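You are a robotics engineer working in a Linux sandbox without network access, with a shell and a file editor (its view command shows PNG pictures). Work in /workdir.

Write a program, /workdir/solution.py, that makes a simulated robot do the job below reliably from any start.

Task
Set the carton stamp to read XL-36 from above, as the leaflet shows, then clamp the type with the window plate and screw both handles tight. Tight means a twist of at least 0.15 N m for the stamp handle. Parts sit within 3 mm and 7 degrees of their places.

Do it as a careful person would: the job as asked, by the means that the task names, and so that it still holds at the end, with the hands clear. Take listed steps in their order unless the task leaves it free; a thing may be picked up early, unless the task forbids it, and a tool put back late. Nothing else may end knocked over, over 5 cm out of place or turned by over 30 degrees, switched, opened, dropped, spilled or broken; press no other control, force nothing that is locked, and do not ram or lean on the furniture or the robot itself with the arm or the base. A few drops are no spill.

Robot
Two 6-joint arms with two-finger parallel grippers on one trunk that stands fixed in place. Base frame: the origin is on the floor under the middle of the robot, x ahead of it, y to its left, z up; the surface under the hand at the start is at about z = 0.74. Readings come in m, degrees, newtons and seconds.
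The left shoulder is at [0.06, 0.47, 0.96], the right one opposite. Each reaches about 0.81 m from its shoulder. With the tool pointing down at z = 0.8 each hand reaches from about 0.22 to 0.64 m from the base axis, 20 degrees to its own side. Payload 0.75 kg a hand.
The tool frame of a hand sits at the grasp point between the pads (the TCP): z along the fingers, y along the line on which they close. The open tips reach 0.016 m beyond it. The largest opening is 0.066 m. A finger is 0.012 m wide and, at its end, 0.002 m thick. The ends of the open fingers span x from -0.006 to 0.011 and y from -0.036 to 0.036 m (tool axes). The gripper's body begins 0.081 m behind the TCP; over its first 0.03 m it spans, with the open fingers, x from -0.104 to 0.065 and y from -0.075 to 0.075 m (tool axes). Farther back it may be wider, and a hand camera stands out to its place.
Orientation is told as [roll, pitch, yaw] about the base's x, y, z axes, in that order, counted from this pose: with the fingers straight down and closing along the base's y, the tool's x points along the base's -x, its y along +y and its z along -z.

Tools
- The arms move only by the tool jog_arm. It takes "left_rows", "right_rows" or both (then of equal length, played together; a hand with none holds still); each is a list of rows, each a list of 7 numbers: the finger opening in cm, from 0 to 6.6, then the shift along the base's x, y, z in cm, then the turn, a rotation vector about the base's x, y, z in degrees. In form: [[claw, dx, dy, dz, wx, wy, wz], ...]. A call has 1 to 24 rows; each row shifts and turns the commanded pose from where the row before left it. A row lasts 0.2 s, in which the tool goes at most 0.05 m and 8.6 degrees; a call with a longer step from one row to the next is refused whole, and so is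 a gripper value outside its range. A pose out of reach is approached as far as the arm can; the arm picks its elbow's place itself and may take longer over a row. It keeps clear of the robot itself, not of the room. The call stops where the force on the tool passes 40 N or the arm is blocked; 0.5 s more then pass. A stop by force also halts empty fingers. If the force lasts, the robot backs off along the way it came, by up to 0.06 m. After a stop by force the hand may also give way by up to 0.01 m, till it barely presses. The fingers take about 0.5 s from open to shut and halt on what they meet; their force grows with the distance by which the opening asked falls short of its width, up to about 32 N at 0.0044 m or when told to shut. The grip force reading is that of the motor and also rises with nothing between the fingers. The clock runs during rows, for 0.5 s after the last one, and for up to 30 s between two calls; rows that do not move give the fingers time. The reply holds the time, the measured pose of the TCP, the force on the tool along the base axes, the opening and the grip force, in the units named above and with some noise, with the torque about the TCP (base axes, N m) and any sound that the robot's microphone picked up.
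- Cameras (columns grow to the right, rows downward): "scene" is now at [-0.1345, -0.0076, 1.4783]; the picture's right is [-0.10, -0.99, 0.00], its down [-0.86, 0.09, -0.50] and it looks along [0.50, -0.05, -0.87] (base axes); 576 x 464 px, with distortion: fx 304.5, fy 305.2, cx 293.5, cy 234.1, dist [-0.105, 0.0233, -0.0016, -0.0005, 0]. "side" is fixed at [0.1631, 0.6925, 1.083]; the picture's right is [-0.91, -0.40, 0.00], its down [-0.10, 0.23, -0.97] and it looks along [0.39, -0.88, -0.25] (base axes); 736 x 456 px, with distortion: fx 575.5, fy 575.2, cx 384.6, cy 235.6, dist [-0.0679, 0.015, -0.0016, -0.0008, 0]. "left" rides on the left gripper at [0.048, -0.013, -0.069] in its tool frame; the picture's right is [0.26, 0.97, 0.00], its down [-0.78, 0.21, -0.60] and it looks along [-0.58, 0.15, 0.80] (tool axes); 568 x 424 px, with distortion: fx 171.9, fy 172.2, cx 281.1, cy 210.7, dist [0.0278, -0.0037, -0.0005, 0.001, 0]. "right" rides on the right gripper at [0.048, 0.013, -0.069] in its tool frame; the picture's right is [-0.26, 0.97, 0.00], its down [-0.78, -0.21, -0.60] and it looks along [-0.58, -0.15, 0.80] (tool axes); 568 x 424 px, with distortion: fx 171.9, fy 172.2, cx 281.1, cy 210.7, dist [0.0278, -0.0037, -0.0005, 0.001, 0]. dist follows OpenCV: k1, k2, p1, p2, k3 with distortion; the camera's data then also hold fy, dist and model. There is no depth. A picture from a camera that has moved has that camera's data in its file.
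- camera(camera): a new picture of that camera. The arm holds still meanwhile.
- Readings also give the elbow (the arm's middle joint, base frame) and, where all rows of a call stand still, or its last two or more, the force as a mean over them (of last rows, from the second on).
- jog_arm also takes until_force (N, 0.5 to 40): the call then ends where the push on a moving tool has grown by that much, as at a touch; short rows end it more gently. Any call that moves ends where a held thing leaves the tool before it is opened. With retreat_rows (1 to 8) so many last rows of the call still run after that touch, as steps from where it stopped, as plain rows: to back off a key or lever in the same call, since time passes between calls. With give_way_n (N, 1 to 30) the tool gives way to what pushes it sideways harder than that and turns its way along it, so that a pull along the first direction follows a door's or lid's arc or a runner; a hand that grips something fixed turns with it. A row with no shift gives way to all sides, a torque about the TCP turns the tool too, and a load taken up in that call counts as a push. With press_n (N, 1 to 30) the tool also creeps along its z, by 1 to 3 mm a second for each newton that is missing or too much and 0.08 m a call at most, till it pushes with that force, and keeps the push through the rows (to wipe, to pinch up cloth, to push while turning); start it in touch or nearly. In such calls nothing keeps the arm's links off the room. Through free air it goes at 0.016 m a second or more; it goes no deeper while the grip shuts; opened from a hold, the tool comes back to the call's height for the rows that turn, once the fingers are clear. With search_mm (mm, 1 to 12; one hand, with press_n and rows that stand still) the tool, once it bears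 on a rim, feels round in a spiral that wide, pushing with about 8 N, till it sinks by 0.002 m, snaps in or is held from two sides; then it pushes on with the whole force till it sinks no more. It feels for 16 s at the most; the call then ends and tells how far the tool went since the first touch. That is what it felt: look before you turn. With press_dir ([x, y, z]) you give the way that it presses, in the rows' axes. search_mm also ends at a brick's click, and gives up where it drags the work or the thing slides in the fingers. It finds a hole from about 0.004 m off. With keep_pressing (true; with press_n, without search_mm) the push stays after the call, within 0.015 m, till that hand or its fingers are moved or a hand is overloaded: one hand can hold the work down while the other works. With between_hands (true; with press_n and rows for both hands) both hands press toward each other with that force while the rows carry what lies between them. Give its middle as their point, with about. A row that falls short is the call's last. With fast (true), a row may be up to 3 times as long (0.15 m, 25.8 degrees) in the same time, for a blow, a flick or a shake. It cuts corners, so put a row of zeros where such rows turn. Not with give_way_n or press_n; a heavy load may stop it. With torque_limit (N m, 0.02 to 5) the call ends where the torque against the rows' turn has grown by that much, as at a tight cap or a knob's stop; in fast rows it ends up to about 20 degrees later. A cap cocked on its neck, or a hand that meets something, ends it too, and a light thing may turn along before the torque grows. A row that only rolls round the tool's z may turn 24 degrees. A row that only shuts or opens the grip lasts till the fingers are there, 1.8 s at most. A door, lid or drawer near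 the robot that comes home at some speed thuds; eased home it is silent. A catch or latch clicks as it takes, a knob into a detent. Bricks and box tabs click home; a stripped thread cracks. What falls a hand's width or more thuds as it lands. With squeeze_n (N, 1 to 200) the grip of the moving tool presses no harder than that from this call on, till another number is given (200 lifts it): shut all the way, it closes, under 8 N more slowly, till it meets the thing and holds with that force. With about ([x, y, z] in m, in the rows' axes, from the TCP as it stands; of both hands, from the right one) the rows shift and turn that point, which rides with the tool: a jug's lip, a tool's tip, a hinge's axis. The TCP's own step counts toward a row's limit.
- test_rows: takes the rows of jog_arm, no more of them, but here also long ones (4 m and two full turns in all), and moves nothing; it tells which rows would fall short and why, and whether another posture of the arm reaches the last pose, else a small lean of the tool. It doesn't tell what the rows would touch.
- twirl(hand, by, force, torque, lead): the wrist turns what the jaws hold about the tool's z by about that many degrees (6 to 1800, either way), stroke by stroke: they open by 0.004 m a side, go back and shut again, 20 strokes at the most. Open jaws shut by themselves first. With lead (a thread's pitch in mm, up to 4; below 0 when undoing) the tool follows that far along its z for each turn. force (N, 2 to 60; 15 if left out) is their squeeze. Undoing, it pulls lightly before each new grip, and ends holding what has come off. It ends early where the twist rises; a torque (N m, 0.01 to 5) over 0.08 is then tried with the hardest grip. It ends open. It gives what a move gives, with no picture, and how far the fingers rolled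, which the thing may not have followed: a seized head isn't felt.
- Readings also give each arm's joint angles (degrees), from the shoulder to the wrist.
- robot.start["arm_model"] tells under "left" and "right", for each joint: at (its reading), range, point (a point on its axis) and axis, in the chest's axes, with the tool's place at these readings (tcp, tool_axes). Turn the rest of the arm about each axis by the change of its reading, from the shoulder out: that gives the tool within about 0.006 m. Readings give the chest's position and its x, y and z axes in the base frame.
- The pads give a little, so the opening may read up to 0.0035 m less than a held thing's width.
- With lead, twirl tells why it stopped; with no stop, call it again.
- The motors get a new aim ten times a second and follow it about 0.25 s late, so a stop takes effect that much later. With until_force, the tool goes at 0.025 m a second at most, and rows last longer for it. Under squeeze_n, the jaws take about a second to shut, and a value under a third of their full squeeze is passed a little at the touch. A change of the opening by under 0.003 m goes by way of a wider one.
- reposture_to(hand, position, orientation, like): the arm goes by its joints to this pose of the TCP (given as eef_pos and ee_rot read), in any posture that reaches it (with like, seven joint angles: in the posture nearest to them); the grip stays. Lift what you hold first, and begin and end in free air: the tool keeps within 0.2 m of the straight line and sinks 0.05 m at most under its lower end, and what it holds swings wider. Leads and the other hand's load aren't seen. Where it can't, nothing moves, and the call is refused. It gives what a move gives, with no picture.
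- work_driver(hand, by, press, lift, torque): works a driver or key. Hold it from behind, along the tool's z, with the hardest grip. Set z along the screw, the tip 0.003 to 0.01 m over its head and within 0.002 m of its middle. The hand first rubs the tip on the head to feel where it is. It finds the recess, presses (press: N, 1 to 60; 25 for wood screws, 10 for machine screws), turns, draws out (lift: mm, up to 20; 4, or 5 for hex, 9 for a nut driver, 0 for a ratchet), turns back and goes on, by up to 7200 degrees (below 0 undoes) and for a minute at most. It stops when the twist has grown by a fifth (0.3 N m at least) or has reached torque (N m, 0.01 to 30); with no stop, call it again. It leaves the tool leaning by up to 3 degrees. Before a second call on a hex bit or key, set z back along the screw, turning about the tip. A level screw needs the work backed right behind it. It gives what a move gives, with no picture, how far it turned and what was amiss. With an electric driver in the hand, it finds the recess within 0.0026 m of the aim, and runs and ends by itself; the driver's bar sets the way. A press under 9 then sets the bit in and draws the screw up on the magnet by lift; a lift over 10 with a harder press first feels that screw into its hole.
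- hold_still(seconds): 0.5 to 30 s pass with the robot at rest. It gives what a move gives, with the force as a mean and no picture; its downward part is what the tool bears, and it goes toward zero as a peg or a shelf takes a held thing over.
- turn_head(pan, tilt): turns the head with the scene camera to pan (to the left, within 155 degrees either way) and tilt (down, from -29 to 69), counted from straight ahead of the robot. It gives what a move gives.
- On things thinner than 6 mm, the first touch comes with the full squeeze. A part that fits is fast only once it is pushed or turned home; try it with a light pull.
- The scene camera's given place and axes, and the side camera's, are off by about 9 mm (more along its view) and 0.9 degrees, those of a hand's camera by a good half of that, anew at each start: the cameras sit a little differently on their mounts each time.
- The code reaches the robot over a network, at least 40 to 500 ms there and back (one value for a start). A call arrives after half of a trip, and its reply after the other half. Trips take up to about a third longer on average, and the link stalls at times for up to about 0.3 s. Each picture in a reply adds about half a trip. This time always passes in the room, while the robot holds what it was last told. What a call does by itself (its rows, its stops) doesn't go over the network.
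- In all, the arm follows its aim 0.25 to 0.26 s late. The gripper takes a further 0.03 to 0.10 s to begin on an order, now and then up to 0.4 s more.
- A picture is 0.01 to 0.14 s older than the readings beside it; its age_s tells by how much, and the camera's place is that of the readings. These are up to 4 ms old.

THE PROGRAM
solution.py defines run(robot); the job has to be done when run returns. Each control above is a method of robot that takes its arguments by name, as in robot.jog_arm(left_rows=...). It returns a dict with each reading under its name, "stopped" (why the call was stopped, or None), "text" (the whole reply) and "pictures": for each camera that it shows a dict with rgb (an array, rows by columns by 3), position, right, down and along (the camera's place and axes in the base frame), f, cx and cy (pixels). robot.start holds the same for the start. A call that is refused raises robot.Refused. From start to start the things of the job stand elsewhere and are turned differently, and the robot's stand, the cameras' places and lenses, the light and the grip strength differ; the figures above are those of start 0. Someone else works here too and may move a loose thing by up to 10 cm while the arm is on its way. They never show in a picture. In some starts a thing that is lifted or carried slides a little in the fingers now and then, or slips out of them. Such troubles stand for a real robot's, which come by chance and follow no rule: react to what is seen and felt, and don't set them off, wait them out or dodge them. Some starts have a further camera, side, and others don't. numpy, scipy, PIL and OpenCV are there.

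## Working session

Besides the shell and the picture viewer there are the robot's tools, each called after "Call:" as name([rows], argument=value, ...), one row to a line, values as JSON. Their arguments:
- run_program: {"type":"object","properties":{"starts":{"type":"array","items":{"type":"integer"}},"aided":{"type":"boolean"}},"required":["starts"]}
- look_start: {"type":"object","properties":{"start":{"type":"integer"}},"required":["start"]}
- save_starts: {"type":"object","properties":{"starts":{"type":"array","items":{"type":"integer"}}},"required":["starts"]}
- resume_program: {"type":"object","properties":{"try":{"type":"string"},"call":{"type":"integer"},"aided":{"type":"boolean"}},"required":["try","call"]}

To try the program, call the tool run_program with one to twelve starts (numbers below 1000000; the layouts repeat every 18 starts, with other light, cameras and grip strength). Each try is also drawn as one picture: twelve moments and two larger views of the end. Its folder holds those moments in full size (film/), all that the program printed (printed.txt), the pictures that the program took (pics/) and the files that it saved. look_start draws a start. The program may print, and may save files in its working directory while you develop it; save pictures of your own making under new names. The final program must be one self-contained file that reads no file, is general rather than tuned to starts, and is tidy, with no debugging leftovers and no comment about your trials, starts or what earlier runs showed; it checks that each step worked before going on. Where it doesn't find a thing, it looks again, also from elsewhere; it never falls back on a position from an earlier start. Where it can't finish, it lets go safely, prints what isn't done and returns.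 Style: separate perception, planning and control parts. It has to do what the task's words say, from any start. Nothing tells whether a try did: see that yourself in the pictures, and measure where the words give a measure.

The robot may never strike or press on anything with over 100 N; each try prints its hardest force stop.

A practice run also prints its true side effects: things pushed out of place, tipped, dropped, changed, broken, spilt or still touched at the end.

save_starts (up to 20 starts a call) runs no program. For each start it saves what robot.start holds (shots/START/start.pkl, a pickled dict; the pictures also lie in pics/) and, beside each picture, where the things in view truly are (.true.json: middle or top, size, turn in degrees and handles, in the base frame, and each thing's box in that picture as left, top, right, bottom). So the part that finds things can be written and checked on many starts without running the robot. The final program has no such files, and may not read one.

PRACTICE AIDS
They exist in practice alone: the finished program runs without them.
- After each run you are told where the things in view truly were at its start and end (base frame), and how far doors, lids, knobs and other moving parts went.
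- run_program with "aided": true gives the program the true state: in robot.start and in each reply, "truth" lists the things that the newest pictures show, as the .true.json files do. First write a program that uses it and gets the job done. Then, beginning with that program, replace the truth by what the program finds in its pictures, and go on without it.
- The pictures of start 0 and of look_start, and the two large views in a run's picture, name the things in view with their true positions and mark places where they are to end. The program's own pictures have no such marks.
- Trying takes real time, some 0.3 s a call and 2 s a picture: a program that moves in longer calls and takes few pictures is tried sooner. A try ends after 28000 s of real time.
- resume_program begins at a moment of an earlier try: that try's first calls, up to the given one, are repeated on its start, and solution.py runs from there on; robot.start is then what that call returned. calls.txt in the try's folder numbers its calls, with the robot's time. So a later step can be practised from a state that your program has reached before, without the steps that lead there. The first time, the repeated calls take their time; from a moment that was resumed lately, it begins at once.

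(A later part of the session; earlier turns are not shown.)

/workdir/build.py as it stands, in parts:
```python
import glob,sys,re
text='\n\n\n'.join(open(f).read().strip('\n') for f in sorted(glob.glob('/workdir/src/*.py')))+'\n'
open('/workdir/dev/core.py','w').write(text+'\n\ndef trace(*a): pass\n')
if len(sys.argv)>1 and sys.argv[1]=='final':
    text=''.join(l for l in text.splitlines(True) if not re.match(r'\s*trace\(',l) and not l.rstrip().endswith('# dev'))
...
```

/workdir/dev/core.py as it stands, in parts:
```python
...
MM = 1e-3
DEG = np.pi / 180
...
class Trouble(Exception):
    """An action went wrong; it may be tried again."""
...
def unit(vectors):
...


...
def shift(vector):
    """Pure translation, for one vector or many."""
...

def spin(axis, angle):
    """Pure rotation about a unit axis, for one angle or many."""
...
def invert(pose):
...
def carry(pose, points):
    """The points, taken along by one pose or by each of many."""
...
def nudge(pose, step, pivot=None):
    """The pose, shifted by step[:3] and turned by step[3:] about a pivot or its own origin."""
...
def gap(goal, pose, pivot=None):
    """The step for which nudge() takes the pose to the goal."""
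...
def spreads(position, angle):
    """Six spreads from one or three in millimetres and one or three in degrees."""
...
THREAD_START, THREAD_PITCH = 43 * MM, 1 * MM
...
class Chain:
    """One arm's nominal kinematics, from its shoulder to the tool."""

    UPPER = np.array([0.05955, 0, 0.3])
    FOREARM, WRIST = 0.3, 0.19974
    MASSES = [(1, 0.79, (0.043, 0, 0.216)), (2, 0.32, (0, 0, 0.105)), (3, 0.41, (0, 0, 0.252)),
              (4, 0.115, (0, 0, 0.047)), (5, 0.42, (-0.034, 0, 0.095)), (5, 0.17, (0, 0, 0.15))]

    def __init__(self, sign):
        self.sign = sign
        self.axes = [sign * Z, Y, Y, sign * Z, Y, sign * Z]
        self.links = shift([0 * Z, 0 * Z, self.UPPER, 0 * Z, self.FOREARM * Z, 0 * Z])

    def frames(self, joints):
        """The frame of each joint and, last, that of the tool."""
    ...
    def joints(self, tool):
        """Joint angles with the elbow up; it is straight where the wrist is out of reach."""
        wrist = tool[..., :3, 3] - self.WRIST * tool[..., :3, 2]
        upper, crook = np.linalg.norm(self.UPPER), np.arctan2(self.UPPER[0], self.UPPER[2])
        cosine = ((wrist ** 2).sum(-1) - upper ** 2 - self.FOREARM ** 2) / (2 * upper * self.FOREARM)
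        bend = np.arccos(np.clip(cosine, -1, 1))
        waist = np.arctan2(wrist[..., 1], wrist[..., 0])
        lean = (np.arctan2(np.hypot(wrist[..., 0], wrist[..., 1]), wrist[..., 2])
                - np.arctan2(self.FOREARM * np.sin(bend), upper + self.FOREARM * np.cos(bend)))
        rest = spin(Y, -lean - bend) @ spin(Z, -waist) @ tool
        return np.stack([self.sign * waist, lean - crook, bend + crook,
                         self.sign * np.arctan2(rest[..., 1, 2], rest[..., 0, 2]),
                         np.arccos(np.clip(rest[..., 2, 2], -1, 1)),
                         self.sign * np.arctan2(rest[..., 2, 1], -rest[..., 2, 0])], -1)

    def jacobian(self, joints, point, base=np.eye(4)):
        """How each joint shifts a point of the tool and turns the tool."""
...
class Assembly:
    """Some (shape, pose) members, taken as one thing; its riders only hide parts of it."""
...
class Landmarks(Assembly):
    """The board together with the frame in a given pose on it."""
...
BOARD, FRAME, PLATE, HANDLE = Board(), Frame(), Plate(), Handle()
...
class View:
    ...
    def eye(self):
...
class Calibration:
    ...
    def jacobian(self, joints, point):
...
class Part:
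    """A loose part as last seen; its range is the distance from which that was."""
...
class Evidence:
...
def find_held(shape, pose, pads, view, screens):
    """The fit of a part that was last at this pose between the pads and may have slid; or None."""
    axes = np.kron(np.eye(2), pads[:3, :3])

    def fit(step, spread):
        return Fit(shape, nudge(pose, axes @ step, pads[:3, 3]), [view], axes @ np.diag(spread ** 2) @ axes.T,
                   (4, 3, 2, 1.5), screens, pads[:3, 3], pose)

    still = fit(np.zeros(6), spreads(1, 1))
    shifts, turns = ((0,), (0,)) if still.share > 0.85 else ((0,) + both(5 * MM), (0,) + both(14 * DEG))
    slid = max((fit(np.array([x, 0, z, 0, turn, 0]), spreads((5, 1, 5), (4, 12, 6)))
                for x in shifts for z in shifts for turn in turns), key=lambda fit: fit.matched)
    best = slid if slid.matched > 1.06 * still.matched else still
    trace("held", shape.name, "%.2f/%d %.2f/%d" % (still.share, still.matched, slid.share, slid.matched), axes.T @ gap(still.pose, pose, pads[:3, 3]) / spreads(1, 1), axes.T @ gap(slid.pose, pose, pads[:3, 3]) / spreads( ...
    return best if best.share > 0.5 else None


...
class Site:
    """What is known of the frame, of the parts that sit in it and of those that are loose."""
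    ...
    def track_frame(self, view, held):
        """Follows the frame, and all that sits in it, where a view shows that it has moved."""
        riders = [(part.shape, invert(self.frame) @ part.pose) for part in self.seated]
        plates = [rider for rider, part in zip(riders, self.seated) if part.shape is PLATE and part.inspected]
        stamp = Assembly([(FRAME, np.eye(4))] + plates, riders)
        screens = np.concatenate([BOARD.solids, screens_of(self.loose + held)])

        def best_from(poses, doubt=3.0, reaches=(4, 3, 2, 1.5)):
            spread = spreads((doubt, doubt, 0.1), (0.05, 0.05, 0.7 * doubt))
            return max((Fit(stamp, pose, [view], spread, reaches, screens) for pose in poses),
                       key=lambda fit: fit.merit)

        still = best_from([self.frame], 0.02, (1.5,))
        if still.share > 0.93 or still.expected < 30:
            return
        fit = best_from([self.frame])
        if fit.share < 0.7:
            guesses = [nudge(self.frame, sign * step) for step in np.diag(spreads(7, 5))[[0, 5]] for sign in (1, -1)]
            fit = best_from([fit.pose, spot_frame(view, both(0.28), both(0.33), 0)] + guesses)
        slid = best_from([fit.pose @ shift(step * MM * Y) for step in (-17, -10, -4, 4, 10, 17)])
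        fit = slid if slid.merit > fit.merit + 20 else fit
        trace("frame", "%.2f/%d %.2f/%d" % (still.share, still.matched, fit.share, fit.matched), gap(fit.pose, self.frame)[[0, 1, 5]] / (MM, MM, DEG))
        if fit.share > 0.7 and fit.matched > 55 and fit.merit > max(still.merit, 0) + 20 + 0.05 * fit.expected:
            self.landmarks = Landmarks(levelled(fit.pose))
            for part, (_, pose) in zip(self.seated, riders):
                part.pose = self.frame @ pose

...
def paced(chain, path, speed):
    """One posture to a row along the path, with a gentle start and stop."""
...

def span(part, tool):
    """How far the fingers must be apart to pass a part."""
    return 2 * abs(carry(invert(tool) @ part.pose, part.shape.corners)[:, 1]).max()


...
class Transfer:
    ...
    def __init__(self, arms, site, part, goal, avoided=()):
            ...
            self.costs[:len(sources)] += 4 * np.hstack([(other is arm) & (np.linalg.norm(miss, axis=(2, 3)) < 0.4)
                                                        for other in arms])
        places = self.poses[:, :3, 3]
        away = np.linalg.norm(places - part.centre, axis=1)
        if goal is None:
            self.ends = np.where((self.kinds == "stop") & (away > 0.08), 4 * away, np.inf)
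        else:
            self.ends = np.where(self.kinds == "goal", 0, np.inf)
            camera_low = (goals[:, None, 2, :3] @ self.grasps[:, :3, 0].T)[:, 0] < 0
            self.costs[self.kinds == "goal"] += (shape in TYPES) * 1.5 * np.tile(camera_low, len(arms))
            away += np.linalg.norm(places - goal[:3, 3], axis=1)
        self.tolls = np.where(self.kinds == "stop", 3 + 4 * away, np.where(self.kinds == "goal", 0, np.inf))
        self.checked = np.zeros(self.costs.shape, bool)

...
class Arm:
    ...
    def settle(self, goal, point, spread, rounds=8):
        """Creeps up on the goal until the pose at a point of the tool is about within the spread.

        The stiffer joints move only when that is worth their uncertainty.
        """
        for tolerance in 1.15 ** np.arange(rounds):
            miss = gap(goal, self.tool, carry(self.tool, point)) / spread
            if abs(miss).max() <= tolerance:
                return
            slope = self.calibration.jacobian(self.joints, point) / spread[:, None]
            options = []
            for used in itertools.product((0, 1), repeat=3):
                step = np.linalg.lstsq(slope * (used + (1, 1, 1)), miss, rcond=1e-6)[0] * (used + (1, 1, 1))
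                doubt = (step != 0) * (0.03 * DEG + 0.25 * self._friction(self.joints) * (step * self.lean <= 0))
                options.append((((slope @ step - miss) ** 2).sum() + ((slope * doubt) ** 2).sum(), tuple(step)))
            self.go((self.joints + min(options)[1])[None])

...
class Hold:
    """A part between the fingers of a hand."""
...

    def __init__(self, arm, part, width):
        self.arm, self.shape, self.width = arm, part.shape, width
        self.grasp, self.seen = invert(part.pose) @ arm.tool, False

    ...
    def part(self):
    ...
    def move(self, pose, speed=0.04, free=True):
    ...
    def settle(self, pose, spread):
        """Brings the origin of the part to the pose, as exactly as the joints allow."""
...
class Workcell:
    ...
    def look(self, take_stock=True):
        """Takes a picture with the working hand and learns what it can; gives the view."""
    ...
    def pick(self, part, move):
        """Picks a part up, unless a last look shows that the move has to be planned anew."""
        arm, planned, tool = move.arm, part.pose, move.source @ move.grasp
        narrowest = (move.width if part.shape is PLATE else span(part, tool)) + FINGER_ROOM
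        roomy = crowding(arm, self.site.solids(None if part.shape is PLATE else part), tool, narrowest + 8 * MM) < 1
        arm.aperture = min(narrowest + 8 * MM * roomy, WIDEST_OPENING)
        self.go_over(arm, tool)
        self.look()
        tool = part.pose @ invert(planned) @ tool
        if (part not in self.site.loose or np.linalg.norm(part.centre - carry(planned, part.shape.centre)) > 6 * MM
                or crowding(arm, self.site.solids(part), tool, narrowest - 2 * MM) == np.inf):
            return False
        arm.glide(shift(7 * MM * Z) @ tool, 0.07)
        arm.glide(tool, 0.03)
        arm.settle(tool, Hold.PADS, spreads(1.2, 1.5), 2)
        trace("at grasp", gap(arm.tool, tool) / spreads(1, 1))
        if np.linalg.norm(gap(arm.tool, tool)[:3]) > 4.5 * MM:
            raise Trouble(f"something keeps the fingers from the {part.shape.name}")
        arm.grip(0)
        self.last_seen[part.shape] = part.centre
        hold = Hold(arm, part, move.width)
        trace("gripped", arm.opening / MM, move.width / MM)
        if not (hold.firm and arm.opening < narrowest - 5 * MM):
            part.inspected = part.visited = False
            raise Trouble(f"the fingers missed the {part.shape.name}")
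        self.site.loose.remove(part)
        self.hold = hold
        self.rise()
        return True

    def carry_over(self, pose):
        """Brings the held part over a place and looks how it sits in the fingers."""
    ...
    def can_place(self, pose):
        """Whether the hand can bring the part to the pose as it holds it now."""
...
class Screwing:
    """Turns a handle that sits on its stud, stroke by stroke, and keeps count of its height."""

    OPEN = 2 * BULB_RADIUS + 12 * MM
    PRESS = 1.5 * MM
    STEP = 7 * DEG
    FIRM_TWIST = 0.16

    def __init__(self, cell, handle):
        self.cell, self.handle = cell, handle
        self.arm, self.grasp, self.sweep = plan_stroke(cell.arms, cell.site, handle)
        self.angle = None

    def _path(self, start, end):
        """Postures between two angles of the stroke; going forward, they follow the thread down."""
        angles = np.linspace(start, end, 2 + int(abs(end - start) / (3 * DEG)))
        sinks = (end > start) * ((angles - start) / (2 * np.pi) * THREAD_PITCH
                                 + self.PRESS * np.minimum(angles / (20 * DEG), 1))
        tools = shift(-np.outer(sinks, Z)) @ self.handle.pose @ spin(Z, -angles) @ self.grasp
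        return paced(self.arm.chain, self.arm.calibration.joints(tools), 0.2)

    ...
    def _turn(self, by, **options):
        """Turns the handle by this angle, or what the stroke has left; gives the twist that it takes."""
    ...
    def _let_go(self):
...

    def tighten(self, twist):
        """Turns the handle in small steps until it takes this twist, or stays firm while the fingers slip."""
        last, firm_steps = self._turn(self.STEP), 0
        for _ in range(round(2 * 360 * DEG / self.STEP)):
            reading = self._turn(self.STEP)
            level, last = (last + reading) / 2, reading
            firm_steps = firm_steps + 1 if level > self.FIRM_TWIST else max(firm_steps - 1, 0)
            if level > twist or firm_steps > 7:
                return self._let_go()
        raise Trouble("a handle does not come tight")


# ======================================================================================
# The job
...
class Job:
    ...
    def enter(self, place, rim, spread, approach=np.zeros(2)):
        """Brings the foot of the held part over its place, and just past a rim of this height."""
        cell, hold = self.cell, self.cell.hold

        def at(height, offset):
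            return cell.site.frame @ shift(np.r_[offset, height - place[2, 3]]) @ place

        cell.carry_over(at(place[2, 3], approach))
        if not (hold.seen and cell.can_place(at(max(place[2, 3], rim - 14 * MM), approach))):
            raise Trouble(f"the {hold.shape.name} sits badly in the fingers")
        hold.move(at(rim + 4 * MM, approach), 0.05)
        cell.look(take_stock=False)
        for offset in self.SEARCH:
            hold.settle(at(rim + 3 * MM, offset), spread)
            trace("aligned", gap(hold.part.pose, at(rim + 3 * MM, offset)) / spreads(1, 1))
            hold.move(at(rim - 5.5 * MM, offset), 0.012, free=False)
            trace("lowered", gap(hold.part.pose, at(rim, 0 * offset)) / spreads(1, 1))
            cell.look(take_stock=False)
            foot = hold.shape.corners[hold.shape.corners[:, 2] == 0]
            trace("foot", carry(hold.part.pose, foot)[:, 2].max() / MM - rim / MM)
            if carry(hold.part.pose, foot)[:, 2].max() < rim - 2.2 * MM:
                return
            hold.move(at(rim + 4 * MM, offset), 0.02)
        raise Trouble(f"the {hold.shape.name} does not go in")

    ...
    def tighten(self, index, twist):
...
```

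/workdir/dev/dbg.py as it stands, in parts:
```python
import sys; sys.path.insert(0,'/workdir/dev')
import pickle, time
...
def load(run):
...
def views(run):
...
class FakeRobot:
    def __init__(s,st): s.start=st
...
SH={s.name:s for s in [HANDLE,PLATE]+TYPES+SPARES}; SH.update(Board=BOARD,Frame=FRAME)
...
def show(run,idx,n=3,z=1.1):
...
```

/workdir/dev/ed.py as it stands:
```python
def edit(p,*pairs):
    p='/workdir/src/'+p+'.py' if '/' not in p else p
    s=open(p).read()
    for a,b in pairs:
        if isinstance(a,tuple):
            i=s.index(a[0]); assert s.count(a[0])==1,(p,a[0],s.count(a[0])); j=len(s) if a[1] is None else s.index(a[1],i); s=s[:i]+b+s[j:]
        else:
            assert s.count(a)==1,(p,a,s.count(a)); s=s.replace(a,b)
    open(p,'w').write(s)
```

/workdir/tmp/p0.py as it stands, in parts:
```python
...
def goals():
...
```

```bash
cd /workdir; cat > tmp/e.py <<'E'
import sys; sys.path.insert(0,'/workdir/dev')
from ed import edit
edit('b_models',
('''    FOREARM, WRIST = 0.3, 0.19974
''','''    FOREARM, WRIST = 0.3, 0.19974
    LEAST_BEND = 11.5 * DEG
'''),
('''"""Joint angles with the elbow up; it is straight where the wrist is out of reach."""''','''"""Joint angles with the elbow up and never quite straight; the wrist may fall short."""'''),
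('np.clip(cosine, -1, 1))\n        waist','np.clip(cosine, -1, np.cos(self.LEAST_BEND)))\n        waist'))
edit('d_parts',
('''        plates = [rider for rider, part in zip(riders, self.seated) if part.shape is PLATE and part.inspected]
        stamp = Assembly([(FRAME, np.eye(4))] + plates, riders)''',
'''        handles = [rider for rider, part in zip(riders, self.seated) if part.shape is HANDLE and part.inspected]
        stamp = Assembly([(FRAME, np.eye(4))] + handles, riders)'''),
('for x in shifts for z in shifts for turn in turns), key=lambda fit: fit.matched)','for x in shifts for z in shifts for turn in turns), key=lambda fit: fit.merit)'),
('slid if slid.matched > 1.06 * still.matched else still','slid if slid.merit > still.merit + 0.12 * still.expected else still'))
edit('f_planner',
(('''            camera_low = (goals''','''            away += np'''),
'''            lowness = -(goals[:, None, 2, :3] @ self.grasps[:, :3, 0].T)[:, 0]
            self.costs[self.kinds == "goal"] += np.tile(blindness(shape, lowness), len(arms))
'''),
('''def span(part, tool):''','''def blindness(shape, lowness):
    """The cost of a poor view of a held part: a type shows its sign from above, a handle its foot from the side.

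    The lowness is the sine of the hand's tilt towards its camera.
    """
    if shape is HANDLE:
        return np.where(lowness > 0.2, 5 * np.maximum(0.45 - lowness, 0), np.inf)
    return 1.5 * (lowness > 0) * (shape is not PLATE)


def span(part, tool):'''))
edit('g_control',
('''            slope = self.calibration.jacobian(self.joints, point) / spread[:, None]
''','''            slope = self.calibration.jacobian(self.joints, point) / spread[:, None]
            if abs(np.linalg.lstsq(slope, miss, rcond=1e-6)[0]).max() > 8 * DEG:
                raise Trouble(f"the {self.name} hand does not get to its place")
'''),
('''    def __init__(self, arm, part, width):
        self.arm, self.shape, self.width = arm, part.shape, width
        self.grasp, self.seen = invert(part.pose) @ arm.tool, False''','''    def __init__(self, arm, shape, grasp, width):
        self.arm, self.shape, self.grasp, self.width = arm, shape, grasp, width
        self.seen = False'''))
edit('h_workcell',
('hold = Hold(arm, part, move.width)','hold = Hold(arm, part.shape, move.grasp @ invert(tool) @ arm.tool, move.width)'),
('''    FIRM_TWIST = 0.16
''','''    FIRM_TWIST = 0.16
    LONGEST_PULL = 2.5 * MM
'''),
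(('''        """Postures between two angles''','''        return paced(self.arm.chain'''),
'''        """Postures between two angles of the stroke.

        Going forward they follow the thread down. They also draw the stud towards its first
        place on the board, so that the loose frame does not wander.
        """
        angles = np.linspace(start, end, 2 + int(abs(end - start) / (3 * DEG)))
        sinks = (end > start) * ((angles - start) / (2 * np.pi) * THREAD_PITCH
                                 + self.PRESS * np.minimum(angles / (20 * DEG), 1))
        place = self.handle.pose[:3, 3]
        pull = carry(invert(self.cell.site.frame), place) - place
        pull = unit(pull) * min(np.linalg.norm(pull), self.LONGEST_PULL)
        tools = (shift(np.outer(angles / self.sweep, pull) - np.outer(sinks, Z))
                 @ self.handle.pose @ spin(Z, -angles) @ self.grasp)
'''),
(('''    def tighten(self, twist):''',None),
'''    def tighten(self, twist):
        """Turns the handle in small steps until it takes this twist, or stays firm while the fingers slip."""
        step = self.STEP * (1 if twist > self.FIRM_TWIST else 2)
        last, firm_steps = self._turn(step), 0
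        for _ in range(round(4 * np.pi / step)):
            reading = self._turn(step)
            level, last = (last + reading) / 2, reading
            firm_steps += level > self.FIRM_TWIST
            if level > twist or firm_steps == 6:
                self._let_go()
                return
        raise Trouble("a handle does not come tight")
'''))
edit('i_job',
(('''        cell.carry_over(at(place''','''        for offset in self.SEARCH'''),
'''        def check_hold():
            if not (hold.seen and cell.can_place(at(max(place[2, 3], rim - 14 * MM), approach))):
                raise Trouble(f"the {hold.shape.name} sits badly in the fingers")

        cell.carry_over(at(place[2, 3], approach))
        check_hold()
        hold.move(at(rim + 4 * MM, approach), 0.05)
        cell.look(take_stock=False)
'''),
('''            hold.settle(at(rim + 3 * MM, offset), spread)
''','''            check_hold()
            hold.settle(at(rim + 3 * MM, offset), spread)
'''))
E
python tmp/e.py; python build.py
cat > tmp/f4.py <<'E'
import sys; sys.path.insert(0,'/workdir/dev')
from dbg import *
np.set_printoptions(precision=1)
for run,y0,n0 in (('025_start0',-.02,376),('025_start2',-.12,384)):
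    st,V=views(run); G=None
    for v in V:
        d=v.d
        if d['n']<n0 or d['n']>n0+150: continue
        if G is None: G=d['frame']
        s=Site(shift([.52,-.12,.751])); s.landmarks=Landmarks(G)
        s.seated=[Part(SH[n],G@invert(d['frame'])@p) for n,p in d['seated']]
        for p in s.seated: p.inspected=True
        T=[]; core.trace=lambda *a:T.append(a)
        s.track_frame(v,[]); G=s.frame
        t=[t for t in v.truth if t['name']=='stamp frame']
        tr=np.r_[(np.array(t[0]['centre'][:2])-(.52,y0))/MM,t[0]['yaw']+90] if t else None
        print(d['n'],T[0][1] if T else '',gap(G,np.eye(4))[[0,1,5]]/(MM,MM,DEG),tr)
E
python tmp/f4.py
```

```text
376 0.79/84 0.79/84 [ 1.5 -0.1 -0.2] [0. 0. 0.]
382 0.19/23 0.84/102 [0.  0.4 0. ] [0. 0. 0.]
387 0.82/98 0.85/102 [0.  0.4 0. ] [0. 0. 0.]
393 0.75/94 0.84/105 [0.  0.4 0. ] [1. 0. 0.]
399 0.71/90 0.79/100 [0.  0.4 0. ] [1. 0. 0.]
405 0.35/44 0.78/98 [2.2 0.3 0.3] [ 2.  0. -1.]
410 0.32/40 0.85/107 [ 2.5  0.4 -1.4] [ 3.  0. -1.]
416 0.77/96 0.82/102 [ 2.5  0.4 -1.4] [ 3.  0. -1.]
421 0.42/54 0.84/104 [ 3.8  0.9 -1.5] [ 4.  0. -1.]
429 0.31/37 0.83/100 [ 4.4  3.5 -1.2] [ 5.  3. -1.]
435 0.30/37 0.88/108 [ 7.6  4.3 -2.8] [ 7.  4. -3.]
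442 0.92/95 0.92/95 [ 7.6  4.3 -2.8] [ 7.  4. -3.]
450 0.50/55 0.86/95 [ 7.3  4.7 -2.5] [ 7.  4. -3.]
460 0.30/33 0.40/44 [ 7.3  4.7 -2.5] [ 9.  6. -4.]
468 0.36/37 0.85/87 [ 9.4  6.7 -3.2] [ 9.  6. -4.]
474 0.22/27 0.86/108 [ 8.2  7.2 -2.8] [ 8.  6. -3.]
482 0.84/105 0.86/106 [ 8.2  7.2 -2.8] [ 9.  6. -3.]
489 0.83/94 0.86/96 [ 8.2  7.2 -2.8] [ 9.  6. -3.]
495 0.83/105 0.86/108 [ 8.2  7.2 -2.8] [ 9.  7. -3.]
506 0.43/81 0.81/154 [ 7.2  8.  -2.5] [ 9.  7. -2.]
516 0.70/123 0.83/147 [ 8.4  7.7 -3.4] [ 8.  6. -3.]
524 0.23/38 0.84/145 [ 7.   6.6 -4. ] [ 7.  6. -4.]
384 0.85/105 0.85/104 [-0.4 -0.  -0.2] [0. 0. 0.]
391 0.25/28 0.79/89 [-0.7  0.3  0.1] [0. 0. 0.]
398 0.10/10 0.84/95 [-1.7  0.6  0.7] [-1.  0.  1.]
404 0.17/18 0.81/93 [-3.4  0.6  1.2] [-2.  0.  2.]
410 0.11/11 0.82/95 [-4.7  0.4  2.2] [-4.  0.  2.]
416 0.07/7 0.84/94 [-5.7  0.5  2.7] [-4.  0.  3.]
424 0.07/7 0.81/93 [-6.3  0.7  3.8] [-6.  0.  4.]
430 0.32/36 0.84/97 [-6.6  0.7  4.2] [-6.  1.  4.]
436 0.26/30 0.83/89 [-6.9  0.7  4.5] [-7.  1.  5.]
442 0.14/15 0.83/96 [-7.9  0.7  5.3] [-8.  1.  5.]
449 0.81/98 0.80/98 [-7.9  0.7  5.3] [-8.  1.  5.]
456 0.17/18 0.41/43 [-7.9  0.7  5.3] [-9.  1.  6.]
463 0.09/9 0.85/98 [-10.5   0.4   7.5] [-10.   0.   8.]
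471 0.12/13 0.84/89 [-11.9   0.4   8.8] [-12.   0.   9.]
478 0.12/13 0.81/93 [-12.5   0.2   9.5] [-13.   0.   9.]
484 0.20/22 0.84/97 [-13.    0.3   9.8] [-13.   0.  10.]
492 0.49/109 0.69/155 [-13.    0.3   9.8] [-14.   0.  11.]
500 0.42/110 0.76/192 [-14.1  -0.1  10.6] [-14.   0.  11.]
509 0.68/173 0.71/180 [-14.1  -0.1  10.6] [-14.   0.  11.]
517 0.71/179 0.73/184 [-14.1  -0.1  10.6] [-14.   0.  11.]
524 0.71/179 0.73/186 [-14.1  -0.1  10.6] [-14.   0.  11.]
531 0.69/170 0.72/176 [-14.1  -0.1  10.6] [-14.   0.  11.]
```

```bash
cd /workdir; cat > tmp/e.py <<'E'
import sys; sys.path.insert(0,'/workdir/dev')
from ed import edit
edit('d_parts',
('''            guesses = [nudge(self.frame, sign * step) for step in np.diag(spreads(7, 5))[[0, 5]] for sign in (1, -1)]
''','''            guesses = [nudge(self.frame, times * step) for step in np.diag(spreads(3, 2.5))[[0, 5]]
                       for times in (1, -1, 2.5, -2.5)]
'''),
('if fit.share > 0.7 and fit.matched > 55 and','if fit.share > 0.62 and fit.matched > 55 and'))
E
python tmp/e.py; python build.py dev/t.py; python tmp/f4.py | grep -E "^(460|456|492)"; python tmp/f2.py | tr '|' '\n' | grep -vE "^ ?0[0-9]+ [0-9]+ . - " | head
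```

```text
460 0.28/31 0.89/100 [ 9.   6.7 -3.7] [ 9.  6. -4.]
456 0.17/18 0.85/98 [-9.5  0.7  6.4] [-9.  1.  6.]
492 0.48/107 0.69/155 [-14.3   0.1  10.8] [-14.   0.  11.]
 019 21 - -0.5,0.3,-0.3 -0.5,0.3,-0.3 - - -0.8,1.0,0.0 
 019 27 - 0.7,-0.5,-0.7 0.7,-0.5,-0.7 0.7,-0.5,-0.7 -0.4,-0.5,0.1 - 
 
```

Call:
run_program(starts=[1,3,5,7,8,17], aided=true)

```text
start 1: the program ran to its end; ended at 508 s after 245 calls; force stops 0; side effects: none; picture: runs/026_start1/film.png
truly, at the start (base frame, m): letter x type middle [0.4, -0.032, 0.767], turned 131.0 degrees; letter l type middle [0.647, 0.207, 0.756], turned -127.0 degrees; dash type middle [0.389, -0.121, 0.767], turned -47.0 degrees; figure three type middle [0.46, 0.225, 0.756], turned -32.0 degrees; figure six type middle [0.409, 0.173, 0.767], turned 100.0 degrees; window plate middle [0.64, -0.14, 0.763], turned -90.0 degrees; stamp handle middle [0.577, -0.222, 0.775], turned 111.0 degrees; stamp handle middle [0.292, -0.239, 0.755], turned -16.0 degrees; stamp frame middle [0.52, -0.07, 0.775], turned -90.0 degrees; stamp board middle [0.54, -0.07, 0.75], turned -90.0 degrees; figure two type middle [0.455, 0.07, 0.767], turned -90.0 degrees; figure four type middle [0.535, 0.07, 0.767], turned -90.0 degrees; letter m type middle [0.615, 0.07, 0.767], turned -90.0 degrees
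truly, at the end (base frame, m): letter x type middle [0.52, -0.034, 0.767], turned 90.0 degrees; letter l type middle [0.52, -0.054, 0.767], turned -90.0 degrees; dash type middle [0.389, -0.121, 0.767], turned -47.0 degrees; figure three type middle [0.46, 0.225, 0.756], turned -32.0 degrees; figure six type middle [0.409, 0.173, 0.767], turned 100.0 degrees; window plate middle [0.64, -0.14, 0.763], turned -90.0 degrees; stamp handle middle [0.577, -0.222, 0.775], turned 111.0 degrees; stamp handle middle [0.292, -0.239, 0.755], turned -16.0 degrees
Stopped because the L is not to be found. Not done: setting the type L; setting the type -; setting the type 3; setting the type 6; laying the window plate; fitting the left handle; fitting the right handle; running the left handle down; running the right handle down; turning the right handle snug; turning the left handle snug; turning the left handle tight; turning the right handle tight.
calls 245 sim 507.6 real 537 mishaps ['mishap the L is not in its place']

start 3: the program ran to its end; ended at 1201 s after 511 calls; force stops 0; side effects: none; picture: runs/026_start3/film.png
truly, at the start (base frame, m): letter x type middle [0.573, -0.419, 0.756], turned 123.0 degrees; letter l type middle [0.389, -0.074, 0.767], turned -51.0 degrees; dash type middle [0.444, -0.289, 0.767], turned -84.0 degrees; figure three type middle [0.677, -0.064, 0.767], turned 77.0 degrees; figure six type middle [0.469, 0.154, 0.756], turned 143.0 degrees; window plate middle [0.64, -0.19, 0.763], turned -90.0 degrees; stamp handle middle [0.393, -0.323, 0.775], turned -4.0 degrees; stamp handle middle [0.408, -0.481, 0.755], turned -32.0 degrees; figure two type middle [0.455, 0.02, 0.767], turned -90.0 degrees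; figure four type middle [0.535, 0.02, 0.767], turned -90.0 degrees; stamp frame middle [0.52, -0.12, 0.775], turned -90.0 degrees; stamp board middle [0.54, -0.12, 0.75], turned -90.0 degrees; letter m type middle [0.615, 0.02, 0.767], turned -90.0 degrees
truly, at the end (base frame, m): letter x type middle [0.513, -0.084, 0.767], turned -86.0 degrees; letter l type middle [0.515, -0.104, 0.767], turned -86.0 degrees; dash type middle [0.516, -0.119, 0.767], turned 94.0 degrees; figure three type middle [0.517, -0.135, 0.767], turned -86.0 degrees; figure six type middle [0.518, -0.155, 0.767], turned -86.0 degrees; window plate middle [0.516, -0.119, 0.785], turned -86.0 degrees; stamp handle middle [0.511, -0.05, 0.812], turned -81.0 degrees; stamp handle middle [0.52, -0.189, 0.812], turned -147.0 degrees
calls 511 sim 1200.4 real 1132 mishaps []

start 5: the program ran to its end; ended at 903 s after 474 calls; force stops 0; side effects: none; picture: runs/026_start5/film.png
truly, at the start (base frame, m): letter x type middle [0.427, -0.112, 0.767], turned -63.0 degrees; letter l type middle [0.47, 0.242, 0.756], turned -50.0 degrees; dash type middle [0.467, -0.316, 0.746], turned 37.0 degrees; figure three type middle [0.397, 0.138, 0.767], turned -105.0 degrees; figure six type middle [0.41, 0.058, 0.767], turned 68.0 degrees; window plate middle [0.64, -0.09, 0.763], turned -90.0 degrees; stamp handle middle [0.539, -0.255, 0.775], turned 134.0 degrees; stamp handle middle [0.365, -0.121, 0.764], turned 25.0 degrees; figure two type middle [0.455, 0.12, 0.767], turned -90.0 degrees; stamp frame middle [0.52, -0.02, 0.775], turned -90.0 degrees; figure four type middle [0.535, 0.12, 0.767], turned -90.0 degrees; stamp board middle [0.54, -0.02,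 0.75], turned -90.0 degrees; letter m type middle [0.615, 0.12, 0.767], turned -90.0 degrees
truly, at the end (base frame, m): letter x type middle [0.52, 0.016, 0.767], turned 90.0 degrees; letter l type middle [0.52, -0.004, 0.767], turned -90.0 degrees; dash type middle [0.52, -0.019, 0.767], turned -90.0 degrees; figure three type middle [0.52, -0.035, 0.767], turned -90.0 degrees; figure six type middle [0.52, -0.055, 0.767], turned -90.0 degrees; window plate middle [0.52, -0.021, 0.785], turned -90.0 degrees; stamp handle middle [0.298, -0.028, 0.764], turned 74.0 degrees; stamp handle middle [0.52, 0.05, 0.818], turned 91.0 degrees; figure two type middle [0.455, 0.12, 0.767], turned -90.0 degrees
Stopped because something keeps the fingers from the handle. Not done: fitting the right handle; running the left handle down; running the right handle down; turning the right handle snug; turning the left handle snug; turning the left handle tight; turning the right handle tight.
calls 474 sim 902.8 real 779 mishaps ['mishap the handle is not in its place', 'mishap something keeps the fingers from the handle', 'mishap something keeps the fingers from the handle', 'mishap something keeps the fingers from the handle', 'mishap something keeps the fingers from the handle', 'mishap something keeps the fingers from the handle', 'mishap something keeps the fingers from the handle', 'mishap something keeps the fingers from the handle', 'mishap something keeps the fingers from the handle', 'mishap something keeps the fingers from the handle']

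start 7: the program ran to its end; ended at 1148 s after 545 calls; force stops 0; side effects: none; picture: runs/026_start7/film.png
truly, at the start (base frame, m): letter x type middle [0.587, -0.139, 0.767], turned -35.0 degrees; letter l type middle [0.356, -0.084, 0.756], turned -123.0 degrees; dash type middle [0.623, -0.355, 0.746], turned -9.0 degrees; figure three type middle [0.486, 0.226, 0.756], turned 115.0 degrees; figure six type middle [0.386, 0.042, 0.767], turned -141.0 degrees; window plate middle [0.64, -0.14, 0.763], turned -90.0 degrees; stamp handle middle [0.419, -0.17, 0.775], turned 161.0 degrees; stamp handle middle [0.254, -0.329, 0.755], turned 109.0 degrees; figure two type middle [0.455, 0.07, 0.767], turned -90.0 degrees; figure four type middle [0.535, 0.07, 0.767], turned -90.0 degrees; stamp frame middle [0.52, -0.07, 0.775], turned -90.0 degrees; stamp board middle [0.54, -0.07, 0.75], turned -90.0 degrees; letter m type middle [0.615, 0.07, 0.767], turned -90.0 degrees
truly, at the end (base frame, m): letter x type middle [0.522, -0.028, 0.767], turned 89.0 degrees; letter l type middle [0.521, -0.048, 0.767], turned -91.0 degrees; dash type middle [0.521, -0.064, 0.767], turned 89.0 degrees; figure three type middle [0.521, -0.08, 0.767], turned -91.0 degrees; figure six type middle [0.52, -0.099, 0.767], turned -91.0 degrees; window plate middle [0.521, -0.064, 0.785], turned -91.0 degrees; stamp handle middle [0.522, 0.006, 0.812], turned 76.0 degrees; stamp handle middle [0.519, -0.134, 0.812], turned -62.0 degrees
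calls 545 sim 1147.8 real 1132 mishaps []

start 8: the program ran to its end; ended at 1285 s after 599 calls; force stops 0; side effects: none; picture: runs/026_start8/film.png
truly, at the start (base frame, m): letter x type middle [0.345, -0.116, 0.754], turned -109.0 degrees; letter l type middle [0.647, 0.268, 0.749], turned 173.0 degrees; dash type middle [0.394, -0.217, 0.767], turned 135.0 degrees; figure three type middle [0.666, 0.04, 0.767], turned 170.0 degrees; figure six type middle [0.576, 0.198, 0.767], turned 120.0 degrees; window plate middle [0.64, -0.09, 0.763], turned -90.0 degrees; stamp handle middle [0.429, 0.01, 0.775], turned -40.0 degrees; stamp handle middle [0.44, -0.286, 0.764], turned 55.0 degrees; figure two type middle [0.455, 0.12, 0.767], turned -90.0 degrees; stamp frame middle [0.52, -0.02, 0.775], turned -90.0 degrees; figure four type middle [0.535, 0.12, 0.767], turned -90.0 degrees; stamp board middle [0.54, -0.02, 0.75], turned -90.0 degrees
truly, at the end (base frame, m): letter x type middle [0.52, 0.015, 0.767], turned -91.0 degrees; letter l type middle [0.52, -0.005, 0.767], turned -91.0 degrees; dash type middle [0.519, -0.02, 0.767], turned 89.0 degrees; figure three type middle [0.519, -0.036, 0.767], turned -91.0 degrees; figure six type middle [0.519, -0.056, 0.767], turned -91.0 degrees; window plate middle [0.52, -0.02, 0.785], turned -91.0 degrees; stamp handle middle [0.52, 0.05, 0.812], turned -59.0 degrees; stamp handle middle [0.518, -0.09, 0.812], turned -20.0 degrees; figure two type middle [0.456, 0.12, 0.767], turned -90.0 degrees
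calls 599 sim 1285.3 real 1190 mishaps []

start 17: the program ran to its end; ended at 1499 s after 687 calls; force stops 0; side effects: none; picture: runs/026_start17/film.png
truly, at the start (base frame, m): letter x type middle [0.469, -0.238, 0.767], turned -105.0 degrees; letter l type middle [0.386, 0.153, 0.767], turned -34.0 degrees; dash type middle [0.406, -0.207, 0.767], turned 70.0 degrees; figure three type middle [0.488, 0.21, 0.756], turned -58.0 degrees; figure six type middle [0.718, 0.203, 0.754], turned 129.0 degrees; window plate middle [0.64, -0.14, 0.763], turned -90.0 degrees; stamp handle middle [0.361, -0.037, 0.764], turned -124.0 degrees; stamp handle middle [0.547, -0.371, 0.764], turned -100.0 degrees; figure two type middle [0.455, 0.07, 0.767], turned -90.0 degrees; stamp frame middle [0.52, -0.07, 0.775], turned -90.0 degrees; figure four type middle [0.535, 0.07, 0.767], turned -90.0 degrees; stamp board middle [0.54, -0.07, 0.75], turned -90.0 degrees; letter m type middle [0.615, 0.07, 0.767], turned -90.0 degrees
truly, at the end (base frame, m): letter x type middle [0.527, -0.033, 0.767], turned 84.0 degrees; letter l type middle [0.526, -0.053, 0.767], turned -96.0 degrees; dash type middle [0.524, -0.068, 0.767], turned -96.0 degrees; figure three type middle [0.522, -0.084, 0.767], turned -96.0 degrees; figure six type middle [0.52, -0.104, 0.767], turned -96.0 degrees; window plate middle [0.524, -0.069, 0.785], turned -96.0 degrees; stamp handle middle [0.516, -0.138, 0.812], turned 115.0 degrees; stamp handle middle [0.531, 0.001, 0.812], turned -147.0 degrees
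calls 687 sim 1499.0 real 1349 mishaps ['mishap something keeps the fingers from a handle', 'mishap something keeps the fingers from a handle', 'mishap something keeps the fingers from a handle', 'mishap something keeps the fingers from a handle', 'mishap something keeps the fingers from a handle', 'mishap something keeps the fingers from a handle', 'mishap something keeps the fingers from a handle', 'mishap something keeps the fingers from a handle', 'mishap something keeps the fingers from a handle', 'mishap something keeps the fingers from a handle']
```

```bash
cd /workdir; grep -B12 -m1 mishap runs/026_start1/trace.txt | cut -c1-160; echo; grep -B9 -A32 -m1 mishap runs/026_start5/trace.txt | cut -c1-160; grep -B3 "keeps the" runs/026_start5/trace.txt | grep -E "at grasp| move " | cut -c1-140
```

```text
 105   227 lowered [ 2.1  1.7 -1.3  0.5 -0.6 -0. ]
 106   227 look 23 r True [ 0.2  0.2  0.   0.  -0.  -0. ]
 106   227 held L 0.92/75 0.92/75 [ 0.1  0.1 -0.2  0.   0.   0.1] [ 0.2  0.1 -0.4  0.  -0.   0.1] False
 106   227 foot -1.2
 111   234 aligned [ 0.6  1.3  1.7  0.8 -0.3  0.2]
 112   237 lowered [-0.2  1.1 -4.9 -0.1 -0.   0.1]
 113   237 look 24 r True [-0.  0. -0.  0. -0.  0.]
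 113   237 held L 0.94/76 0.94/76 [-0.2 -0.2 -0.1  0.   0.   0.1] [-0.2 -0.2 -0.1  0.1  0.   0.1] False
 113   237 foot -4.9
 115   241 slid [ 0.   0.3  0.3 -0.2  0.2  0.1]
 118   244 look 25 r True [-0.2 -0.3 -1.2 -0.   0.   0. ]
 118   244 seated L 0.97/59 [ 0.2 13.  -1. ] [-4.7 -0.4  0.4]
 118   244 mishap the L is not in its place

 289   544 lowered [-0.8  1.6 -1.2  0.4 -0.5  0.1]
 290   544 frame 0.34/11 0.97/33 [ 4.8 -0.   0.1]
 290   544 look 67 r True [-0.7  0.  -0.2  0.  -0.1 -0. ]
 290   544 held handle 0.73/38 0.82/43 [-0.1 -0.7 -0.4  0.1  0.1 -0.1] [ 1.3 -0.4  3.5  2.2 -6.3 -2. ] True
 290   544 foot -2.9
 291   547 handle down [ 0.1  2.1  2.   0.5 -0.4 -0. ]
 294   550 frame 0.64/21 0.64/21 [-1.  -1.2 -3.4]
 294   550 look 68 r True [-0.1  0.2  0.3  0.1  0.   0. ]
 294   550 seated handle 0.36/27 [-4.4 73.  43.5] [ 0.3 -0.7  0.1]
 294   550 mishap the handle is not in its place
 298   555 frame 0.67/33 0.81/39 [-0.8  0.   0.5]
 298   555 look 69 r True [ 0.5 -0.2  0.4  0.   0.1 -0. ]
 298   555 move handle left True [-155.1 -101.1   13.6] True [-4.1 69.9 43. ]
 301   564 frame 0.61/26 0.78/33 [ 0.4  0.4 -1.3]
 301   564 look 70 l True [-0.  -0.9 -0.5  0.1 -0.2  0.1]
 303   568 at grasp [ 1.   0.7  1.2  0.2 -0.2  0.1]
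 304   569 gripped 30.8 32.0
 307   575 frame 0.47/17 0.93/38 [ 3.8 -0.5 -0.5]
 307   575 look 71 l True [-0.3  0.2 -0.1  0.1  0.  -0.2]
 307   575 held handle 0.78/49 0.83/51 [-1.1  0.8 -1.4 -0.  -0.3  0. ] [-2.9  0.2  1.2 -1.1  3.9  1.1] False
 309   578 frame 0.67/28 0.80/37 [3.2 0.3 0.4]
 309   578 look 72 l True [-0.  -0.4  0.   0.1  0.  -0. ]
 309   578 held handle 0.70/44 0.83/51 [-0.2 -0.3 -0.2 -0.2 -0.   0.1] [-1.  -0.   3.2 -0.2  1.2  0.1] True
 312   583 aligned [ 0.4 -0.  -1.5  0.3  0.4  2. ]
 313   585 lowered [ 1.1 -1.4 -1.2 -0.1 -0.4  0.2]
 314   585 frame 0.27/12 0.74/25 [-1.  -1.4 -3.6]
 314   585 look 73 l True [-0.2 -0.1  0.1  0.1  0.  -0.1]
 314   585 held handle 0.83/52 0.83/51 [ 0.1  0.3 -0.2  0.1  0.  -0. ] [ 0.2  0.2 -0.3 -0.2 -0.2 -0.5] False
 314   585 foot -1.3
 317   590 aligned [ 0.3 -0.2  2.4 -0.2  0.9 -0.6]
 318   592 lowered [ 0.9  0.1 -1.   0.1 -0.6 -0. ]
 319   592 frame 0.41/18 0.65/30 [2.  0.2 1.4]
 319   592 look 74 l True [-0.1 -0.2  0.1  0.1 -0.  -0. ]
 319   592 held handle 0.83/52 0.80/51 [ 0.   0.1  0.1 -0.  -0.2 -0. ] [ 0.6  0.1 -0.6  0.  -1.5 -0.1] False
 319   592 foot -1.3
 323   599 aligned [ 0.  -0.3  0.5 -0.4  0.5 -1.3]
 324   602 lowered [ 4.1  0.9 -1.8 -0.1 -0.4  0.1]
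 325   602 frame 0.63/26 0.60/27 [3.5 0.2 0.6]
 325   602 look 75 l True [-0.  -0.2  0.   0.1 -0.  -0. ]
 325   602 held handle 0.83/51 0.82/51 [-0.   0.2  0.2  0.  -0.1 -0. ] [-0.1  0.2  0.3 -0.  -0.  -0.2] False
 325   602 foot -2.4
 326   604 handle down [ 4.9  1.   2.  -0.3 -0.7  0.3]
 377   700 move handle right False [-222.4  -16.5    4.4] False [-222.  -15.  -11.]
 384   715 at grasp [ 1.5  3.2 37.8  0.8 -0.4  0.4]
 410   770 at grasp [-1.6 -3.6 26.6 -0.6  0.1 -0.9]
 419   789 at grasp [ 2.2  1.6 37.2  1.2 -0.7 -0.1]
 421   792 move handle right True [-222.2   -7.5   13.5] True [  0.8 -68.1  43. ]
 427   803 at grasp [-2.3  2.3 34.9  1.2  0.4  0.7]
 435   820 at grasp [-1.9  0.6 34.3  0.7  0.2  0.8]
 443   836 at grasp [-1.1 -5.  25.3 -1.  -0.3 -1. ]
 445   839 move handle right True [-221.7   -8.8   13.5] True [  0.8 -68.1  43. ]
 452   855 at grasp [-2.6  1.  33.8  1.2 -0.   1.4]
 461   874 at grasp [ 0.4 -3.7 30.8 -0.7 -0.4 -0.5]
 463   877 move handle right True [-221.3   -8.5   13.5] True [  0.8 -68.1  43. ]
 470   893 at grasp [-1.9 -2.1 30.   0.4  0.5  1.2]
```

```bash
cd /workdir; awk '$1>=255 && $1<=289' runs/026_start5/trace.txt | cut -c1-150; python - <<'E'
import sys; sys.path.insert(0,'dev')
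from dbg import *
st,log=load('026_start5'); log=[l for l in log if 'refused' not in l[2]]
np.set_printoptions(precision=0)
for i in (379,381,382,383,425,426):
    n,k,r=log[i]
    if 'right_joint angles' in r: print(i+1,n,len(k.get('right_rows',[])),np.array(r['right_joint angles']),np.array(r['right_eef_pos'])*1000,np.array(r['right_ee_rot']),np.array(r['right_ft_force']),r['text'][:0])
print(log[381][2]['text'][:900])
show('026_start5',[63,64,65,66,67,68])
E
```

```text
 255   493 aligned [-0.2  0.5  1.3  1.4 -1.8 -1.9]
 256   495 lowered [-0.1  0.7 -3.1  0.  -0.1 -0.2]
 257   495 frame 0.57/20 0.97/37 [ 4.7 -0.2  0.2]
 257   495 look 62 r True [-0.5  0.7 -0.1  0.1 -0.1 -0. ]
 257   495 held handle 0.76/39 0.85/44 [-0.2 -0.9  0.1  0.1  0.   0. ] [-0.7 -0.6 -4.5 -0.6  3.5  1.9] True
 257   495 foot 1.4
 261   502 aligned [ 0.2 -0.1 -0.5  0.3 -0.3  0.2]
 262   504 lowered [-0.3  1.3 -0.5  0.5 -0.3  0.1]
 263   504 frame 0.56/18 0.94/32 [ 4.7 -0.2  0.2]
 263   504 look 63 r True [-0.5  0.6 -0.1  0.1 -0.1 -0.1]
 263   504 held handle 0.79/40 0.86/45 [ 0.1 -0.8 -0.1 -0.1  0.   0.1] [-0.3 -0.8  0.2  0.4  1.   1.3] True
 263   504 foot -0.5
 267   511 aligned [-0.2 -0.1 -0.3  0.4 -0.4 -1. ]
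 268   513 lowered [ 1.2  2.2 -0.4  0.3 -0.2  0.4]
 269   513 frame 0.63/19 0.91/29 [ 4.7 -0.1  0.2]
 269   513 look 64 r True [-0.6  0.4 -0.3  0.1 -0.1 -0. ]
 269   513 held handle 0.70/36 0.76/39 [ 0.3 -0.5 -0.1  0.1  0.1 -0. ] [ 0.9 -0.9  5.   2.2 -4.7 -0.1] False
 269   513 foot -0.5
 274   521 aligned [-0.5  0.3 -1.1 -0.1  0.1  0.6]
 275   523 lowered [ 0.2 -0.7 -0.7  0.2  0.  -0.2]
 276   523 frame 0.48/15 0.94/31 [ 4.8 -0.2  0.2]
 276   523 look 65 r True [-0.7  0.6 -0.4  0.  -0.1 -0.1]
 276   523 held handle 0.79/40 0.78/41 [-0.  -0.6  0.1  0.1 -0.1 -0. ] [ 0.4 -0.9  4.5  2.1 -3.8  0.4] False
 276   523 foot -0.8
 282   533 aligned [-0.3 -0.2  0.1  0.5 -0.5  0.8]
 283   535 lowered [ 1.5  1.4 -0.8  0.3 -0.1 -0.1]
 284   535 frame 0.58/18 0.94/31 [ 4.7 -0.1  0.2]
 284   535 look 66 r True [-0.7  0.6 -0.5  0.1 -0.1 -0. ]
 284   535 held handle 0.71/36 0.77/39 [-0.  -0.8 -0.1 -0.1 -0.1  0.1] [ 1.1 -0.4  4.7  2.4 -6.2 -2.2] False
 284   535 foot -0.7
 288   542 aligned [ 0.4  0.2  2.4 -0.6  0.4  0.8]
 289   544 lowered [-0.8  1.6 -1.2  0.4 -0.5  0.1]
382 jog_arm 11 [ 77.  37.   0.  94. -46.  47. 102.] [276. -17. 801.] [ -1. -34.   7.] [-1. -2.  4.] 
383 jog_arm 4 [ 77.  37.   0.  94. -47.  47. 102.] [276. -13. 803.] [ -0. -34.   7.] [ 0. -2.  2.] 
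384 jog_arm 4 [ 77.  37.   0.  94. -47.  47. 102.] [277. -14. 803.] [ -1. -34.   7.] [-0.  1.  2.] 
426 jog_arm 4 [  54.   37.    0.   87.   29.   51. -103.] [294. -18. 812.] [ -6. -23. 140.] [-3. -4.  3.] 
427 jog_arm 4 [  54.   37.    0.   87.   29.   52. -103.] [292. -18. 810.] [ -6. -23. 141.] [-3. -4.  2.] 
time: 712.4
left_eef_pos: [0.3653, 0.4438, 1.039]
left_ee_rot: [0.2, -0.5, 0.1]
left_ft_force: [3.7, -0.9, -0.2]
left_torque: [-0.09, -0.2, 0.04]
left_width: 0.0661
left_finger_force: 0.1
left_joint angles: [5.0, -10.1, 0.0, 105.3, -0.2, 84.4, 5.2]
left_elbow: [0.066, 0.4692, 1.2659]
right_eef_pos: [0.2755, -0.0166, 0.8011]
right_ee_rot: [-1.1, -34.0, 7.1]
right_ft_force: [-1.0, -2.2, 4.5]
right_torque: [-0.26, -0.18, -0.12]
right_width: 0.05
right_finger_force: 0.0
right_joint angles: [76.8, 37.1, 0.0, 93.8, -46.1, 47.4, 101.5]
right_elbow: [0.1122, -0.247, 1.1631]
right hand out of reach, approached as far as the arm can: row 5 (row 5: the arm would meet the robot's body; short by 0.005 m and 0.0 degrees)
right joints allow a turn about the tool's z of: [50.0, 0.0]
chest position: [0.0002, 0.0001, 0.96]
chest axes: [[1.0, 0.0, 0.0], [0.0, 1.0, 0.0], [0.0, 0.0, 1.0]]
head pan, tilt: [0.
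```

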